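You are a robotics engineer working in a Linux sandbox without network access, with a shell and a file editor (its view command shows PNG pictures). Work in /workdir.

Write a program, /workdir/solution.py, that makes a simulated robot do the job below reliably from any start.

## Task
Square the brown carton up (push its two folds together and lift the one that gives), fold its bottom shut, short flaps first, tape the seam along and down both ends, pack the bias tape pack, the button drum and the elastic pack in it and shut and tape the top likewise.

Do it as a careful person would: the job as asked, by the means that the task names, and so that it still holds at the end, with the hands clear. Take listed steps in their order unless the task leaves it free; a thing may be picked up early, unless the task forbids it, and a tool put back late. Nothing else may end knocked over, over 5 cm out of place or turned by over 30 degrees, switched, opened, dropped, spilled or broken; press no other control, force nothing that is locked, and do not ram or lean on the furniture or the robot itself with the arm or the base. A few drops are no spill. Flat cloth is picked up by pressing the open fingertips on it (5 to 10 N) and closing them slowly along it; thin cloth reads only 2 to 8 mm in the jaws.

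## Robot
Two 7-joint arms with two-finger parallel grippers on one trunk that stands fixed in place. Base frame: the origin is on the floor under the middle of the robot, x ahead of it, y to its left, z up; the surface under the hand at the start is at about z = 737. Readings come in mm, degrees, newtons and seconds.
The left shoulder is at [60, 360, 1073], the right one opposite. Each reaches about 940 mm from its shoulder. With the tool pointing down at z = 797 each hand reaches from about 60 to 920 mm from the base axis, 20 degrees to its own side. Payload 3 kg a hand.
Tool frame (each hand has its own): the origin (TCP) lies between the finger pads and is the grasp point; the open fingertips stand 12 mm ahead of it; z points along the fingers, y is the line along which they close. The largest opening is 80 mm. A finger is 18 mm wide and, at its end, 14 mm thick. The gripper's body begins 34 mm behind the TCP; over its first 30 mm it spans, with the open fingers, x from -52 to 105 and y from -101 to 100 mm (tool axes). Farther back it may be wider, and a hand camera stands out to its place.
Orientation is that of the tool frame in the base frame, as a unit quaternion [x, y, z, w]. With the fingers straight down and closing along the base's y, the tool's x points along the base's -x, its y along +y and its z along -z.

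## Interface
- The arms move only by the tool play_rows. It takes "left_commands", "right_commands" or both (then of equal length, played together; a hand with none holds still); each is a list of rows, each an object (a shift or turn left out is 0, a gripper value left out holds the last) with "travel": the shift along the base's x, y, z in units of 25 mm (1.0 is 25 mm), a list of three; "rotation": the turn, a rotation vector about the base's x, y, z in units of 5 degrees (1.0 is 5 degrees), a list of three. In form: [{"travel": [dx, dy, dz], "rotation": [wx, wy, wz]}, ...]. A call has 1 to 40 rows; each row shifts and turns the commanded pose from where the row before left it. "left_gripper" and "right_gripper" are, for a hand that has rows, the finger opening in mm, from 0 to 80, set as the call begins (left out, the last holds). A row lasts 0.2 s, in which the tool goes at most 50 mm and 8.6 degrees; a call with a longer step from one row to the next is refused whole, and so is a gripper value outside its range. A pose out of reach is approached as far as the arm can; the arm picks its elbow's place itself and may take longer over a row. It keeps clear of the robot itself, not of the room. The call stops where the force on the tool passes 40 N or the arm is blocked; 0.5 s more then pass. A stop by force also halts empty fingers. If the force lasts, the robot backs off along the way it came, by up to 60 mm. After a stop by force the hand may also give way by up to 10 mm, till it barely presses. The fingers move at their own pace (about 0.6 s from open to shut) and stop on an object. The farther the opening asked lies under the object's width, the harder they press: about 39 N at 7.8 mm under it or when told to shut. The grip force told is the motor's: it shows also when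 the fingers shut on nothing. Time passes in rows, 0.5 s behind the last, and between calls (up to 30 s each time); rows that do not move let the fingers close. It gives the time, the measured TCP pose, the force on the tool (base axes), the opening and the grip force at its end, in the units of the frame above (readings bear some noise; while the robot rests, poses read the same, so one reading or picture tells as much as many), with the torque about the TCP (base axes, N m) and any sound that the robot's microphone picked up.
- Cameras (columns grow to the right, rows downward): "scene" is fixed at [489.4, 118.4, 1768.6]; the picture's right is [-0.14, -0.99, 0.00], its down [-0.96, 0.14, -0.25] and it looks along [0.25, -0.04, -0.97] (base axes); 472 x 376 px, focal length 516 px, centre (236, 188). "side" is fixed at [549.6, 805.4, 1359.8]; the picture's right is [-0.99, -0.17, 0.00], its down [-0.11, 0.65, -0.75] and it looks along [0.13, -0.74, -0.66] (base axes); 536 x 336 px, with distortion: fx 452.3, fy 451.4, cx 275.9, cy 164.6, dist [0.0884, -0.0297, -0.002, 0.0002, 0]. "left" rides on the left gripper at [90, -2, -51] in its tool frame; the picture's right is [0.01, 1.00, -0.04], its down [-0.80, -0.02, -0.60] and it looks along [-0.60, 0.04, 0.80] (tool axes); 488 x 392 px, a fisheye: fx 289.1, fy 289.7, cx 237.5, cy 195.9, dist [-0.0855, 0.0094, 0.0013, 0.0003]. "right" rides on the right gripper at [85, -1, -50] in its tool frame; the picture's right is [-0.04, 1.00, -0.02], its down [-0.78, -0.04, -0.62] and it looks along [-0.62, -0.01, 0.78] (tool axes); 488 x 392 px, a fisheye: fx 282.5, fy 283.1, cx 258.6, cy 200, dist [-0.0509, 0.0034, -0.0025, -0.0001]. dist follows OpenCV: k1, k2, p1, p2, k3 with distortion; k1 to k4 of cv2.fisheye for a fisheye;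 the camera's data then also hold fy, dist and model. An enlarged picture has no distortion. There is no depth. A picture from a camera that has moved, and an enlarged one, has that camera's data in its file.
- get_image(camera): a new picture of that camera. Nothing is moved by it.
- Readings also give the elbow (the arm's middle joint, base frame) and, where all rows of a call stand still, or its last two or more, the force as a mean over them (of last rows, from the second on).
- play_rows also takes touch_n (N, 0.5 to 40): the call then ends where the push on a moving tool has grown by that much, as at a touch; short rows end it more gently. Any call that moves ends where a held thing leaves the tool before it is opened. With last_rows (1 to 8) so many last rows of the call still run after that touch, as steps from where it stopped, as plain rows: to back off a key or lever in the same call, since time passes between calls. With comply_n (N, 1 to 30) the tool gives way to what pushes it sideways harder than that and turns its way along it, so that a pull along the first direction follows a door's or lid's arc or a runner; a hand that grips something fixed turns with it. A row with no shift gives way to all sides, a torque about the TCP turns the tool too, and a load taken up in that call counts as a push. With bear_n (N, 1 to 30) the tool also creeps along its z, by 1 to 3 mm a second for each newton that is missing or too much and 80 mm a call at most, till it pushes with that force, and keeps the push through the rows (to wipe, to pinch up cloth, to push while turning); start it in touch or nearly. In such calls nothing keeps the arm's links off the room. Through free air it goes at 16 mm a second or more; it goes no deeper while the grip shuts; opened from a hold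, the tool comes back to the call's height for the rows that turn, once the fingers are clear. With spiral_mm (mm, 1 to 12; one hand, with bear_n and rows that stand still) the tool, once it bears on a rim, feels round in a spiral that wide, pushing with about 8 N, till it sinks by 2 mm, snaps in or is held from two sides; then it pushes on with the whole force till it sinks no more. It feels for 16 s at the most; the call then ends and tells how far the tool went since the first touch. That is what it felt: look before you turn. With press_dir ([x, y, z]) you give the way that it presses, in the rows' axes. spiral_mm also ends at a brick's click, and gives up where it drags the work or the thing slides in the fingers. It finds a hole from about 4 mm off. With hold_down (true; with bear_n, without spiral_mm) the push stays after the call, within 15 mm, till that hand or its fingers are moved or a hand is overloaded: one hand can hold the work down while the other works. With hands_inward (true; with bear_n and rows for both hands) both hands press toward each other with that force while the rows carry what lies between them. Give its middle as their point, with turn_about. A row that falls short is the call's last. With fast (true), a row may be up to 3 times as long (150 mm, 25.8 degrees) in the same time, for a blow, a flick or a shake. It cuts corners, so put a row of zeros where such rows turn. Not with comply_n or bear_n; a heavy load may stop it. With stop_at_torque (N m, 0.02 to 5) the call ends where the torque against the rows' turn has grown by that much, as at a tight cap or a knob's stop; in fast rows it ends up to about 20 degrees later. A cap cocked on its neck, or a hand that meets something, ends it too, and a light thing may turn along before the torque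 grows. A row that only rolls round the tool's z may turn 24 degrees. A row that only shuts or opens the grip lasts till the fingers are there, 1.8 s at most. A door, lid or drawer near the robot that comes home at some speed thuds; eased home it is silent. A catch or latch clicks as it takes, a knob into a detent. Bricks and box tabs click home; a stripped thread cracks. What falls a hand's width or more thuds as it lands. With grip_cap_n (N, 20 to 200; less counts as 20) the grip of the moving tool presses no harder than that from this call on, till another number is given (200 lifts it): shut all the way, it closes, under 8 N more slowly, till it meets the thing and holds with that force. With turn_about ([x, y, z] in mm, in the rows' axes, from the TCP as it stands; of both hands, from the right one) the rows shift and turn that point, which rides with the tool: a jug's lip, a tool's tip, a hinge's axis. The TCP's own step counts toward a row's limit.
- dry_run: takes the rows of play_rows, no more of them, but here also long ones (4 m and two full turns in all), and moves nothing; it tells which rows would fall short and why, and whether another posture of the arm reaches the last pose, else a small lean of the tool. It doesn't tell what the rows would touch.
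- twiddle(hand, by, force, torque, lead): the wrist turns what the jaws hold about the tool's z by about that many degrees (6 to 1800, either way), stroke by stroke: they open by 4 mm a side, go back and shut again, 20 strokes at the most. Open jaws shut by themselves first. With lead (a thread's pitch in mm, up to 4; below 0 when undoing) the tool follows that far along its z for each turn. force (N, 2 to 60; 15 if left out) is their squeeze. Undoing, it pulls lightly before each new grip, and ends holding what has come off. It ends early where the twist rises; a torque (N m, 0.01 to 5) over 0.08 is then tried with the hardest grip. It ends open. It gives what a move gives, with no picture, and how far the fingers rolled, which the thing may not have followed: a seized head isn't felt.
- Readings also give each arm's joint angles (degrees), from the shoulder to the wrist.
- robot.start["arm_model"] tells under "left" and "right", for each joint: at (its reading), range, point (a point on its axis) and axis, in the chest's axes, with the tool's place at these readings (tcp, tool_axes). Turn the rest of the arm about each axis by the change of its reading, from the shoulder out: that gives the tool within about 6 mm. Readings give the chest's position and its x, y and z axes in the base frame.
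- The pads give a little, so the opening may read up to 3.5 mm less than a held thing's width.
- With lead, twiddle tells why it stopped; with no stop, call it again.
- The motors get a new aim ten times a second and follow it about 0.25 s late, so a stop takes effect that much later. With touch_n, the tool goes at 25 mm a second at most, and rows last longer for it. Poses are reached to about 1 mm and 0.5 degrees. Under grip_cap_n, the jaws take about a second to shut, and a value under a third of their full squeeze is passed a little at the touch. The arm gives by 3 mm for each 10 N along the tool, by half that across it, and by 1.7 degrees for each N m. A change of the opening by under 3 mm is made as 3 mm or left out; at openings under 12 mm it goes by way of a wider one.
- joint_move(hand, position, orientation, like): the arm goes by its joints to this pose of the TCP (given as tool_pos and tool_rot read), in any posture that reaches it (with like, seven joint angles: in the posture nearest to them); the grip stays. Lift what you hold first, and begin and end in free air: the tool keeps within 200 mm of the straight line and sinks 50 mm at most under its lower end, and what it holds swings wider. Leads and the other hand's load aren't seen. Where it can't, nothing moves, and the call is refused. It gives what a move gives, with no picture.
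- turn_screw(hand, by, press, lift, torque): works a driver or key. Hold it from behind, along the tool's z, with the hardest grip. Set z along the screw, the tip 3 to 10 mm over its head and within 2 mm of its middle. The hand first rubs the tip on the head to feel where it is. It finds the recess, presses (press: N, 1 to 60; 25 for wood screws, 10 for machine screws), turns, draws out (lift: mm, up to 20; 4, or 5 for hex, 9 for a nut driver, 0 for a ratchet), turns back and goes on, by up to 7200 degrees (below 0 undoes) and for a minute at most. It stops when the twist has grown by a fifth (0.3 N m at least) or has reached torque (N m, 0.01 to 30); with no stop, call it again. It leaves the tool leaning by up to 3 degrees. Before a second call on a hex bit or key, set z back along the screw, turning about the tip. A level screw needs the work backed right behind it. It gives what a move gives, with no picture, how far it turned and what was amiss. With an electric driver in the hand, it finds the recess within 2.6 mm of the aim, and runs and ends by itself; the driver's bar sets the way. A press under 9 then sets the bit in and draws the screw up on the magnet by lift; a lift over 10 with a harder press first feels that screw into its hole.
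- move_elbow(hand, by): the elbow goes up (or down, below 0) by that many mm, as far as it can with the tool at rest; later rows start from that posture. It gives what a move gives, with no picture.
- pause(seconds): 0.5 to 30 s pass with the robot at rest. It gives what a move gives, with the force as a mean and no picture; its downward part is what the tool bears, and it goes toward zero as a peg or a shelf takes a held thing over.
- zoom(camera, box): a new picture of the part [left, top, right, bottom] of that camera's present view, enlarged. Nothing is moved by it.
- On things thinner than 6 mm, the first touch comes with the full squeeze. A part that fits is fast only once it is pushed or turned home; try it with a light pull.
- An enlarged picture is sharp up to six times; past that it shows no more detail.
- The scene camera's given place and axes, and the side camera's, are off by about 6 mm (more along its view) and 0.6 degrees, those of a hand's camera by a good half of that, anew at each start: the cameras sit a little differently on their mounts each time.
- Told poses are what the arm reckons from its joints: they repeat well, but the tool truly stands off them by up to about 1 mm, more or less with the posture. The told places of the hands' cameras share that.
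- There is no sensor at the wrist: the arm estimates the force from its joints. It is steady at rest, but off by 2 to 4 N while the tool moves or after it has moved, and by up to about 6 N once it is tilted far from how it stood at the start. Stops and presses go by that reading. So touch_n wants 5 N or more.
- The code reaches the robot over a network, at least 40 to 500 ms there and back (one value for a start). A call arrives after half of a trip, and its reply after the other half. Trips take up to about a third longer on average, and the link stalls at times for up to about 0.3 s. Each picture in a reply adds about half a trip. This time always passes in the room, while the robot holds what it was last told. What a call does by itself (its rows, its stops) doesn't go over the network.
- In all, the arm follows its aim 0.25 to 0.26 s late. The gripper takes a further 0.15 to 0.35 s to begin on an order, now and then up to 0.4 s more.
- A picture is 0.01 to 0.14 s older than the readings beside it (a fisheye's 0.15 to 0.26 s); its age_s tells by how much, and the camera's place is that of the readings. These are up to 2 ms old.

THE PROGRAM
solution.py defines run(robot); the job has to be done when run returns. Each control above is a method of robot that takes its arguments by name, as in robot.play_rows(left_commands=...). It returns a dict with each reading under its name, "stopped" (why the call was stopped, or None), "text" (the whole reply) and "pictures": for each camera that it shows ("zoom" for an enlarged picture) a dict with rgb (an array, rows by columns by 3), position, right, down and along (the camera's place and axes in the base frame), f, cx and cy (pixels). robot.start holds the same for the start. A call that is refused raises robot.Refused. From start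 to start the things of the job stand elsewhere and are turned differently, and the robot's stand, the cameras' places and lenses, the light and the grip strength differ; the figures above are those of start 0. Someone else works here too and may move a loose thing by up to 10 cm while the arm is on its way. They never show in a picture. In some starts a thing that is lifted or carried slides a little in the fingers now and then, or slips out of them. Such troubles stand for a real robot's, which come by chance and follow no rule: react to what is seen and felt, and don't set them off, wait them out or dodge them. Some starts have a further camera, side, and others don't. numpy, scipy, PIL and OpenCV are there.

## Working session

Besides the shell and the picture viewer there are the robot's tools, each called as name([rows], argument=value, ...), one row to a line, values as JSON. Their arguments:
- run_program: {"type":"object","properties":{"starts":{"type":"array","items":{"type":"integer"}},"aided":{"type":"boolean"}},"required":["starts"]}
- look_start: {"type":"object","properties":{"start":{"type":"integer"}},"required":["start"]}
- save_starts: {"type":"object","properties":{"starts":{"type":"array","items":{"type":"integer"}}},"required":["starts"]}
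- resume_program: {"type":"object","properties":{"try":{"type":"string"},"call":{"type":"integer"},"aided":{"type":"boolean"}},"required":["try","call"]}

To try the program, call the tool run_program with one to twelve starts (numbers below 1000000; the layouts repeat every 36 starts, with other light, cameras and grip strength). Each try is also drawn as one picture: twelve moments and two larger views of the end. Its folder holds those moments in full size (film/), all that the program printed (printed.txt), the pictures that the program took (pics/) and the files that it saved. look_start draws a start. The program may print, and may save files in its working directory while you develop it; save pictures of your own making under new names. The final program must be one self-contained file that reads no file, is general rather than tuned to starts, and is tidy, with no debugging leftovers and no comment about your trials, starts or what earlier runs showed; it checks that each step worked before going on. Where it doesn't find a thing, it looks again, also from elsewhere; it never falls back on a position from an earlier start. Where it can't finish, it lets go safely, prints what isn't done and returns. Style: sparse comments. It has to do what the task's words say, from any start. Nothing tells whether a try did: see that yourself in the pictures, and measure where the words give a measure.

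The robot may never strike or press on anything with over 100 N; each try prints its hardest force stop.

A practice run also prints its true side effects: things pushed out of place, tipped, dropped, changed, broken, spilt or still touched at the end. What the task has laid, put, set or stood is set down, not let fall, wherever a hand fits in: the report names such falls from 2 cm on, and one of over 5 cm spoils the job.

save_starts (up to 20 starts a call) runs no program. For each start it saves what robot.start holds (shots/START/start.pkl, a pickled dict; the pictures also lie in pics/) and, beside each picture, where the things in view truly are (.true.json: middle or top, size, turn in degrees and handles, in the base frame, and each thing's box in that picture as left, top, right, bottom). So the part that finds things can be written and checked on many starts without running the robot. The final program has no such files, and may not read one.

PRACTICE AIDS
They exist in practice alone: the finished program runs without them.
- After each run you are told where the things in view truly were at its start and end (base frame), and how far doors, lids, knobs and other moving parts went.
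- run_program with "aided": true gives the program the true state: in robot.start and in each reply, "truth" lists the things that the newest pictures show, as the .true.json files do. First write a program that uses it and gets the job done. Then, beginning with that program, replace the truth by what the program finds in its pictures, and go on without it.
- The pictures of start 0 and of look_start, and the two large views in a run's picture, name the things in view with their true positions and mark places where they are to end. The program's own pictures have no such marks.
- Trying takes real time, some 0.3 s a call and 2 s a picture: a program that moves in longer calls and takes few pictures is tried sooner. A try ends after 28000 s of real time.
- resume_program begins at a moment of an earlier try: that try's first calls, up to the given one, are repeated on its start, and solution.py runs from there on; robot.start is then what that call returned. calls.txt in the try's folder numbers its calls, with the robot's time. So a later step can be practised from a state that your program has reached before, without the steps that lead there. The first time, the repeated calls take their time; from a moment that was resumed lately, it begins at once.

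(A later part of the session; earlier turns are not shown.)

View /workdir/m.png

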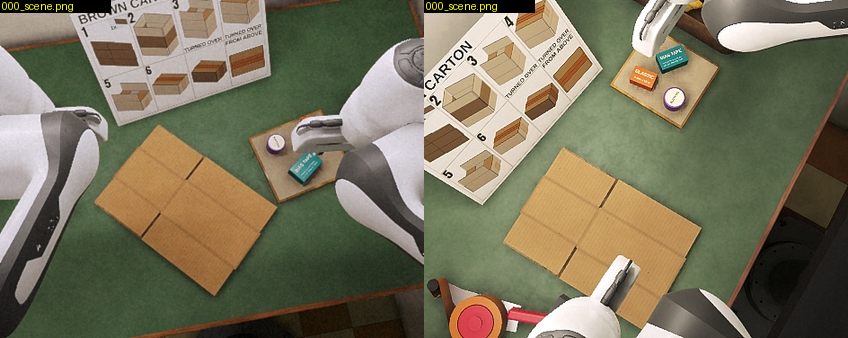

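```bash
cd /workdir && grep -E '^ *(343|345|346|347|348)\b' runs/089_start71/calls.txt | cut -c1-330; grep -E '^(346) ' runs/089_start71/moves.txt | cut -d'#' -f1 | sed 's/.*t90//'; grep -E '^(165) ' runs/089_start74/moves.txt | cut -d'#' -f1 | sed 's/.*t90//'; grep -n "def raised" -A2 src/55_fold.py; grep -n "def lay_gun" -A22 src/58_gun.py | tail -12
```

```text
343 715.8 s play_rows
345 718.6 s play_rows
346 721.7 s play_rows
347 724.7 s play_rows
348 728.1 s play_rows
 left hand out of reach, approached as far as the arm can: row 12 (row 12: joint 5 at its end (1 is at the shoulder); short by 2.0 mm and 4.0 degrees) | heard: snap 
 left hand out of reach, approached as far as the arm can: row 11 (row 11: joint 5 at its end (1 is at the shoulder); short by 3.0 mm and 6.0 degrees) | heard: snap 
9:    def raised(self, pose, height=300):
10-        return vec(*pose[0][:2], max(pose[0][2], self.table + height)), pose[1]
11-
122-        pos, turn = self.raised(rig.aims['left'], 380)
123-        turn = aim(turn[:, 2], np.cross(turn[:, 1] * (1, 1, 0), turn[:, 2]))
124-        self.veer('left', (pos, turn), step=15, turn=6)
125-        self.veer('left', (pos + box.v * max(220 - box.local(pos)[1], 0), aim(-Z, np.cross(Z, turn[:, 1]))), step=25, turn=6)
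126-        self.veer('left', self.raised(arc(spot, 85), 380), step=25, turn=6)
127-        rig.move('left', *(arc(spot, angle) for angle in (85, 60, 40, 20, 1, 0)), step=15, turn=5, grip_cap_n=20)
128-        rig.grip('left', 50)
129-        rig.nudge('left', -45 * rig.aims['left'][1][:, 2], step=15)
130-
131-    def check_hold(self):
132-        """The end of the handle has to lie under the hand's camera."""
133-        maps = self.rig.look('left').maps
```

```bash
cd /workdir && wc -l src/* && cat src/40_rig* src/50_job*
```

```text
  106 src/10_math.py
   89 src/20_view.py
  163 src/30_find.py
   90 src/35_carton.py
  151 src/40_rig.py
  271 src/50_job.py
  163 src/55_fold.py
  157 src/58_gun.py
  110 src/60_tape.py
  147 src/65_pack.py
   11 src/90_run.py
 1458 total
class Arm:
    """The kinematics of one arm."""

    def __init__(self, model, chest):
        self.at, self.axes, self.points = vec(*model['at']), unit(model['axis']), np.array(model['point']) + chest
        self.tcp, self.turn = vec(*model['tcp']) + chest, np.array(model['tool_axes']).T
        self.low, self.high = np.array(model['range']).T
        self.shoulder = self.points[0]

    def forward(self, joints):
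        turn, shift, axes, points = np.eye(3), np.zeros(3), [], []
        for axis, point, angle in zip(self.axes, self.points, joints - self.at):
            axes.append(turn @ axis)
            points.append(turn @ point + shift)
            turn = turn @ rot(axis, angle)
            shift = points[-1] - turn @ point
        return turn @ self.tcp + shift, turn @ self.turn, np.array(axes), np.array(points)

    def posture(self, pose, roll=-45):
        """Joint angles with the elbow up that give a pose, and their least distance from the joints' ends."""
        joints = vec(10, 20, 0, 110, 0, 60, roll)
        for _ in range(60):
            pos, turn, axes, points = self.forward(joints)
            error = np.r_[(pose[0] - pos) / 300, np.radians(rotvec(pose[1] @ turn.T))]
            jacobian = np.vstack([np.cross(axes, pos - points).T / 300, axes.T])
            inverse = jacobian.T @ np.linalg.inv(jacobian @ jacobian.T + 1e-4 * np.eye(6))
            upright = -0.5 * np.radians(joints[2]) * np.eye(7)[2]
            step = np.degrees(inverse @ (error - jacobian @ upright) + upright)
            joints = joints + step * min(1, 15 / (abs(step).max() + 1e-9))
            joints[:6] = np.clip(joints, self.low, self.high)[:6]
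            if abs(step).max() < 0.1:
                break
        middle = (self.low[6] + self.high[6]) / 2
        joints[6] = middle + wrap(joints[6] - middle)
        margin = min(*(joints - self.low), *(self.high - joints), joints[3] - 30)
        return joints, margin if norm(error) < 0.01 else -300 * norm(error)


class Rig:
    """Both arms and the cameras. A pose is a pair of a position and an orientation matrix."""

    def __init__(self, robot):
        self.robot, self.now, self.heard, self.settled = robot, robot.start, '', True
        self.arms = {h: Arm(robot.start['arm_model'][h], vec(*robot.start['chest position'])) for h in HANDS}
        self.aims = {h: self.pose(h) for h in HANDS}
        self.tones, self.shifts = {}, {}

    def pose(self, hand):
        return vec(*self.now[hand + '_tool_pos']), Rotation.from_quat(self.now[hand + '_tool_rot']).as_matrix()

    def force(self, hand):
        return vec(*self.now[hand + '_wrist_force'])

    def width(self, hand):
        return self.now[hand + '_grip_width']

    def reachable(self, hand, pose):
        """A pose in free air, moved as far as it would stretch or cramp the arm."""
        arm = self.arms[hand]
        out = (pose[0] - arm.shoulder) * (1, 1, 0)
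        ease = unit(out) * np.sign(450 - norm(out))
        return next((p for p in (shifted(pose, ease * d) for d in range(0, 300, 10)) if 38 < arm.posture(p)[0][3] < 167), pose)

    def go(self, left=(), right=(), step=45, turn=8, still=0, opening=None, **options):
        """Lead the hands through their poses in step; tells whether a touch that was asked for ended it."""
        paths = {h: path for h, path in zip(HANDS, (left, right)) if path}
        rows = {h: [] for h in paths}
        for i in range(max(map(len, paths.values()))):
            goals = {h: path[min(i, len(path) - 1)] for h, path in paths.items()}
            moves = {h: (p - self.aims[h][0], rotvec(r @ self.aims[h][1].T)) for h, (p, r) in goals.items()}
            n = int(max(max(norm(a) / step, norm(b) / turn) for a, b in moves.values())) + 1
            for h, (a, b) in moves.items():
                rows[h] += [{'travel': (a / n / 25).tolist(), 'rotation': (b / n / 5).tolist()}] * n
            self.aims.update(goals)
        rows = {h: r + [{'travel': [0, 0, 0]}] * still for h, r in rows.items()}
        grips = {} if opening is None else {h + '_gripper': float(w) for h, w in zip(paths, np.clip(opening, (0, 0), 80))}
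        for i in range(0, max(map(len, rows.values())), 40):
            self.now = self.robot.play_rows(**{h + '_commands': r[i:i + 40] for h, r in rows.items()}, **grips, **options)
            self.heard += ' '.join(line for line in self.now['text'].split('\n') if 'heard' in line)
            self.settled, grips = still > 1, {}
            if self.now['stopped']:
                return self.after_stop({h: [self.aims[h]] for h in HANDS if h not in paths}, 'touch_n' in options)
        if 'out of reach' in self.now['text'] and any(norm(self.pose(h)[0] - self.aims[h][0]) > 6 for h in paths):
            self.aims.update({h: self.pose(h) for h in paths})
            raise Failed('a pose is out of reach')
        return False

    def after_stop(self, idle, feeling):
        """A stop slackens both arms; a hand that only held something down takes up its pressure again."""
        why, slipped = self.now['stopped'], 'left the tool' in self.now['text']
        self.aims = {h: self.pose(h) for h in HANDS}
        if any(norm(path[0][0] - self.aims[h][0]) > 2 for h, path in idle.items()):
            self.go(**idle, step=3)
        if slipped or not feeling:
            raise (Slipped if slipped else Failed)(why)
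        return True

    def move(self, hand, *poses, **options):
        return self.go(**{hand: poses}, **options)

    def both(self, *pairs, **options):
        return self.go(*zip(*pairs), **options)

    def nudge(self, hand, shift, **options):
        return self.move(hand, shifted(self.aims[hand], shift), **options)

    def grip(self, hand, opening, **options):
        self.move(hand, self.aims[hand], opening=opening, still=5, **options)
        return self.width(hand)

    def swing(self, hand, pose):
        """Go through free air by the joints, which also unwinds the wrist and raises the elbow."""
        arm = self.arms[hand]
        joints, _ = arm.posture(pose)
        for _ in range(3):
            try:
                self.now = self.robot.joint_move(hand=hand, position=pose[0].tolist(), like=joints.tolist(),
                                                 orientation=Rotation.from_matrix(pose[1]).as_quat().tolist())
            except self.robot.Refused:
                continue
            self.aims[hand], self.settled = self.pose(hand), False
            return self.after_stop({}, False) if self.now['stopped'] else None
        way = np.linspace(self.now[hand + '_joint angles'], joints, 9)[1:-1]
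        places = np.linspace(self.aims[hand][0], pose[0], 9)[1:-1]
        return self.move(hand, *((place, arm.forward(q)[1]) for place, q in zip(places, way)), pose)

    def raise_elbow(self, hand):
        if abs(self.now[hand + '_joint angles'][2]) > 22:
            self.now, self.settled = self.robot.move_elbow(hand=hand, by=150), False

    def look(self, camera):
        if not self.settled:
            self.now, self.settled = self.robot.pause(seconds=0.5), True
        view = View(self.robot.get_image(camera=camera)['pictures'][camera], self.tones.get(camera))
        self.tones[camera] = view.tone
        if camera in self.shifts:
            view.eye += self.pose(camera)[1] @ self.shifts[camera] if camera in HANDS else self.shifts[camera]
        return view


def shifted(pose, shift):
    return pose[0] + shift, pose[1]


def touching(point, normal, turn, opening=0, side=None):
    """The pose in which the fingertips, or only the one toward side, meet a plane at this point."""
    spans = (-opening / 2 - 13.5, opening / 2 + 13.5) if side is None else np.sign(turn[:, 1] @ side) * (opening / 2 + vec(0, 13.5))
    tips = block((-9, 9), spans, [12]) @ turn.T
    gaps = tips @ normal - (tips @ normal).min()
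    lead = np.average(tips - np.outer(gaps, normal), 0, np.exp(-gaps))
    return point - lead, turn
TIP = 12.4
RIM_UPSIDE_DOWN, RIM_UPRIGHT = 173, 99.5
BODY = np.vstack([block((-22, 22), np.linspace(-103, 103, 7), (-34, -112)), block((-57, 65, 110), (-40, 0, 40), (-46, -100)),
                  disc(0, 0, 52, (-150, -210), 8)])
PACK_LEAN = 8
PLACES = {'bias tape pack': (-27, 8), 'button drum': (39, 14), 'elastic pack': (-24, 38)}


class Job:
    """The carton's frame has u along its seam, to the right or away, and its origin level with the upper flaps' creases."""

    def __init__(self, robot):
        self.rig = Rig(robot)
        self.table, self.flat, self.opened, self.box, self.skew = 737.0, None, 0, None, 0
        self.gun, self.gun_home, self.hold, self.laid = None, None, None, set()
        self.taken_at, self.goods, self.tumbled, self.blocked = None, {}, set(), []
        self.bench, self.lay_at, self.fold_at, self.tape_at, self.turn_at = None, None, None, None, None

    def steps(self):
        return [
            ('find the carton and the tape gun', self.survey),
            ('slide the carton into reach', self.slide),
            ('square the carton up', self.square),
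            ('stand it upside down', self.stand_up),
            ('fold the short bottom flaps', lambda: self.fold_short_flaps(0)),
            ('fold the long bottom flaps', lambda: self.fold_long_flaps(False)),
            ('tape the bottom', self.tape),
            ('turn the carton over', self.turn_over),
            ('open it wide', self.open_wide),
            *((f'pack the {name}', lambda name=name: self.pack(name)) for name in GOODS),
            ('fold the short top flaps', lambda: self.fold_short_flaps(-66)),
            ('fold the long top flaps', lambda: self.fold_long_flaps(True)),
            ('tape the top', self.tape),
        ]

    def insist(self, what, work, recover):
        """Repeat a piece of work until it is done; a slip counts for less than a fault."""
        faults = 0
        while faults < 12:
            try:
                if faults:
                    recover()
                return work()
            except Failed as trouble:
                print(f'{what} stopped:', trouble)
                faults += 1 if isinstance(trouble, Slipped) else 3
        raise Failed(f'{what.lower()} fails again and again')

    def lift_hands(self, height=300, hands=HANDS):
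        rig = self.rig
        rig.go(**{h: [rig.reachable(h, self.raised(rig.aims[h], height))] for h in hands}, step=25)

    def within_reach(self, hand, point, reach=750):
        out = (point - self.rig.arms[hand].shoulder) * (1, 1, 0)
        return point - unit(out) * max(norm(out) - reach, 0)

    def travel(self, pair):
        """Bring both hands to these poses, by the joints where they have far to turn."""
        rig = self.rig
        if all(norm(rotvec(pose[1] @ rig.aims[h][1].T)) < 95 and abs(rig.now[h + '_joint angles'][2]) < 35 for h, pose in zip(HANDS, pair)):
            rig.both(pair)
        else:
            for hand, pose in zip(HANDS, pair):
                rig.swing(hand, pose)

    def veer(self, hand, pose, **options):
        """Take a hand, pointing down, to a pose the way round that its wrist allows."""
        (a, start), (b, end), middle = self.rig.aims[hand], pose, {'left': -50, 'right': 70}[hand]
        first, last = (middle + wrap(np.degrees(np.arctan2(-r[1, 0], -r[0, 0])) - middle) for r in (start, end))
        halfway = [((a + b) / 2, rot(Z, (last - first) / 2) @ start)] if abs(last - first) > 120 else []
        self.rig.move(hand, *(self.rig.reachable(hand, p) for p in (*halfway, pose)), **options)

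    def in_carton(self, points):
        return np.maximum((124, 92) - abs(self.box.local(points))[:, :2], 0).min(1)

    def intrusion(self, pose):
        """How far a hand that is low over the table would reach into the standing carton."""
        return self.in_carton(pose[0] + BODY @ pose[1].T).max()

    def watch(self, middle, half, height, yaw=0):
        """Look at a place from its left and from its right."""
        at = Frame(*middle[:2], yaw, self.table)
        self.travel([(self.within_reach(h, at(0, s * half, height)), down(yaw - s * 90)) for h, s in zip(HANDS, (1, -1))])
        return [self.rig.look(h) for h in HANDS]

    def overview(self, n=0):
        x, y, yaw = ((430, 0, 25), (480, 110, 40), (480, -110, 10))[n % 3]
        self.travel([(vec(x, y + 520, 1120), down(-yaw)), (vec(x, y - 330, 1120), down(yaw))])
        return [self.rig.look(camera) for camera in ('left', 'right', 'scene')]

    def survey(self):
        rig = self.rig
        shots = {h: [(View(rig.now['pictures'][h]), *rig.pose(h), rig.width(h))] for h in HANDS}
        for hand, view in zip(HANDS, self.overview()):
            rig.shifts[hand] = camera_shift(shots[hand] + [(view, *rig.pose(hand), rig.width(hand))])
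        self.map_bench()

    def map_bench(self):
        for n in range(3):
            views = self.overview(n)
            self.flat = find_flat(views, self.table)
            self.gun = find_gun(views[0], self.table) or find_gun(views[2], self.table)
            if self.flat and self.gun:
                break
        else:
            raise Failed('the tape gun is not in sight' if self.flat else 'the carton is not in sight')
        close = fit_flat(self.watch(self.flat.origin, 170, 190), self.flat, True, (30, 20, 10, 5))
        by_scene = close and fit_flat(views[2:], self.flat.at(close.origin[2]))
        if by_scene and norm(close.origin - by_scene.origin) < 45:
            self.flat, self.table = close, close.origin[2]
            views[2].eye += close.origin - by_scene.origin
            self.rig.shifts['scene'] = views[2].eye - views[2].pic['position']
        self.bench = bench = Bench(views, self.flat, self.gun)
        self.tape_at = bench.spot(np.vstack([patch(-260, 130, -100, 100), patch(130, 225, 20, 120), patch(-20, 60, 100, 220)]),
                                  Frame(550, 100, 15, self.table), range(540, 561, 10), range(20, 161, 10), [15], 130)
        lane = self.tape_at.origin[1]
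        self.turn_at = bench.spot(np.vstack([patch(-130, 130, -100, 160), patch(-70, 70, -200, 200)]), Frame(530, lane, 10, self.table),
                                  range(500, 561, 10), np.arange(-60, 41, 10) + lane, [10], 130)
        self.fold_at = bench.spot(np.vstack([patch(-135, 135, -90, 135), patch(-235, 235, 20, 70)]), Frame(470, lane, -90, self.table),
                                  range(400, 521, 10), np.arange(-40, 41, 10) + lane, [-90], 100)
        self.lay_at = bench.spot(np.vstack([patch(-215, 215, -130, 130), patch(-345, 345, -30, 30), patch(-280, -215, -105, 105)]),
                                 Frame(490, 60, -90, self.table), range(380, 541, 15), range(-60, 181, 15), (-96, -90, -84), 100)

    def see_flat(self):
        for _ in range(4):
            if self.opened < 10:
                found = fit_flat(self.watch(self.flat.origin, 170, 170), self.flat)
            else:
                found, self.opened = fit_tube(self.watch(self.flat(-60, 0, 0), 230, 280), self.flat)
            if found is None:
                self.map_bench()
                continue
            moved, self.flat = norm(found.origin - self.flat.origin), found
            if moved < 30:
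                return
        raise Failed('the flat carton is not in sight')

    def feel(self, hand, depth):
        """Lower a hand until its fingertips touch; gives the height of what they touch."""
        if not self.rig.nudge(hand, -depth * Z, step=2, touch_n=7):
            raise Failed('the fingers met nothing')
        return self.rig.pose(hand)[0][2] - TIP

    def slide(self, within=20):
        for _ in range(7):
            self.see_flat()
            if self.opened > 40 or norm((self.flat.origin - self.lay_at.origin)[:2]) + abs(wrap(self.flat.yaw - self.lay_at.yaw)) * 2 < within:
                return
            route = self.bench.route(self.flat, self.lay_at)
            whole = abs(route[-1].yaw - self.flat.yaw)
            share = whole / np.ceil(whole / 62 + 1e-6)
            self.drag([self.flat] + [f for f in route if abs(f.yaw - self.flat.yaw) < share + 1])
        raise Failed('the carton does not slide')

    def drag(self, frames):
        """Slide the flat carton through these frames under a fingertip of each hand."""
        rig = self.rig
        spots = block(range(-160, 161, 20), range(-105, 106, 35), [0])
        tracks = np.array([f.place(spots) for f in frames])
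        strain = [np.maximum(abs(np.linalg.norm((tracks - rig.arms[h].shoulder)[..., :2], axis=2) - 525).max(0) - 230, 0)
                  + np.maximum(25 - self.bench.inset(tracks).min(0), 0) for h in HANDS]
        apart = (tracks[:, :, None, 1] - tracks[:, None, :, 1]).min(0)
        cost = (20 * (strain[0][:, None] + strain[1] + np.maximum(225 - apart, 0))
                + np.linalg.norm(spots[:, None] + spots, axis=2) + np.linalg.norm(spots[:, None] - spots, axis=2) / 2)
        pair = spots[list(np.unravel_index(cost.argmin(), cost.shape))]
        middle = (frames[0].yaw + frames[-1].yaw) / 2

        def poses(frame, heights):
            return [(vec(*frame.place(p)[:2], z), down(frame.yaw - middle - s * 90)) for p, z, s in zip(pair, heights, (1, -1))]

        rig.both(poses(frames[0], [self.table + 110] * 2), poses(frames[0], [self.table + 38] * 2), opening=0, step=25, still=1)
        tops = vec(*(self.feel(h, 36) for h in HANDS))
        self.table = tops.mean() - 10.5
        rig.both(poses(frames[0], tops + TIP - 3.5), step=2)
        self.flat = frames[-1].at(self.table)
        try:
            rig.both(*(poses(f, tops + TIP - 3.5) for f in frames[1:]), step=18, turn=5)
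        except Failed as trouble:
            print('Sliding stopped:', trouble)
        self.lift_hands(110)

    def square(self):
        for _ in range(4):
            try:
                self.open_tube()
            except Failed as trouble:
                print('Squaring stopped:', trouble)
                self.rig.nudge('right', self.flat.u * 70 + Z * 10, step=10)
            self.lift_hands(260)
            self.opened = 75
            self.slide(within=35)
            if self.opened > 60:
                return
        raise Failed('the carton does not stay open')

    def open_tube(self):
        """Push the folds together, lift the one that gives, then bend the creases past square so that they stay."""
        rig, flat = self.rig, self.flat

        def stop(u, w, lean=0):
            return self.flat(-u, 0, w), rot(flat.v, -lean) @ down(flat.yaw)

        def lever(u, w):
            return self.flat(u, 0, w), down(flat.yaw + 180)

        def arc(angle, out=0):
            return lever(44 + 150 * cos(angle) + out, 10 + 150 * sin(angle))

        def hook(angle, press=-1, out=0):
            lean = np.interp(angle, (84, 104), (12, 2))
            tip = self.flat(150 * cos(angle) - 49 + out, 0, 8 + 150 * sin(angle) - press)
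            return touching(tip, Z, aim(-flat.u * sin(lean) - Z * cos(lean), -flat.v), 80, -flat.u)

        shut = self.opened < 12
        rig.both(*((stop(207, w), lever(207, w if shut else 170)) for w in (170, 30)), opening=40, step=25, still=1)
        level = self.feel('left', 28)
        if abs(level - self.table) > 5.5:
            raise Failed('a finger came down on the carton')
        self.table, self.flat = level, flat.at(level)
        if shut:
            rig.both((stop(207, 13.5), lever(207, 14)), step=5)
            rig.both((stop(197, 13.5), lever(197, 14)), (stop(186, 13.5), lever(186, 17.5)), step=3)
            if (rig.force('right') - rig.force('left')) @ flat.u < 18:
                raise Failed('the folds are not between the fingers')
            rig.move('right', *(lever(184 - w * w / 300, 17.5 + w) for w in (4, 12, 20, 30, 40)), step=3)
            rig.move('left', stop(193, 13.5))
            rig.move('right', *map(arc, (20, 30, 45)), step=8)
            if (rig.force('right') - rig.force('left')) @ flat.u > 44:
                rig.move('right', arc(30), arc(20), lever(192, 20), step=8)
                raise Failed('the fold does not give')
            rig.move('left', stop(194, 15.5, 3), stop(200, 17, 25), turn=2.5)
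            rig.move('right', *map(arc, (60, 75, 60, 45, 35, 25)), arc(25, 30), lever(215, 125), step=10)
        else:
            rig.move('left', stop(215, 30, 25), stop(215, 17, 25), stop(200, 17, 25), step=8)
        low = 19 if shut else self.opened - 5
        rig.move('right', hook(low, -50, 16), opening=80)
        rig.move('right', hook(low, 0, 16), *map(hook, np.linspace(low, 55, 4)), step=8)
        rig.move('left', stop(199, 21, 30))
        rig.move('right', hook(70, 1), hook(84, 10), step=8)
        rig.move('left', stop(214, 31, 30), stop(219, 90, 30), stop(310, 230, 30), step=25)
        rig.move('right', hook(94, 10), *(hook(angle, 8) for angle in (104, 118, 133, 118, 104, 86)), hook(74, -8), hook(68, -50), step=9)

    def see_box(self, guess, lane):
        """Find the standing carton near a guess."""
        for half, height, spread in ((235, 300, 24), (300, 380, 120)):
            found, skew = fit_box(self.watch(guess.origin, half, height, lane), guess, self.table, spread)
            if found:
                self.box, self.skew = found, skew
                return
        raise Failed('the carton is not where it was set')

    def stand_up(self):
        rig, flat = self.rig, self.flat
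        middle, goal = flat(-75 + 116 * cos(self.opened) / sin(self.opened), 0, 120), self.fold_at.at(self.table)

        def clamp(point, gap, roll, u):
            return [(point + s * u * (124 + gap), aim(-s * u, rot(-u, roll - 12) @ Z)) for s in (-1, 1)]

        self.travel(clamp(middle + Z * 160, 70, 0, flat.u))
        rig.both(clamp(middle + Z * 70, 30, 0, flat.u), clamp(middle, 20, 0, flat.u), opening=40, step=25)
        self.squeeze(clamp(middle, -3, 0, flat.u))
        rig.both(clamp(middle + Z * 90, -3, 0, flat.u), *(clamp(goal(0, 44, w), -3, 90, goal.u) for w in (210, 140)), step=15)
        rig.both(clamp(goal(0, 44, 126), -3, 90, goal.u), step=3)
        rig.both(clamp(goal(0, 44, 127), 25, 90, goal.u), step=8)
        rig.both(clamp(goal(0, 44, 200), 30, 70, goal.u), clamp(goal(0, 44, 320), 100, 0, goal.u))
        self.see_box(goal.at(self.table + RIM_UPSIDE_DOWN), 0)

    def squeeze(self, pair):
        self.rig.both(pair, step=4)
        if (self.rig.force('left') - self.rig.force('right')) @ unit(pair[0][0] - pair[1][0]) < 10:
            raise Failed('the carton is not between the hands')
```

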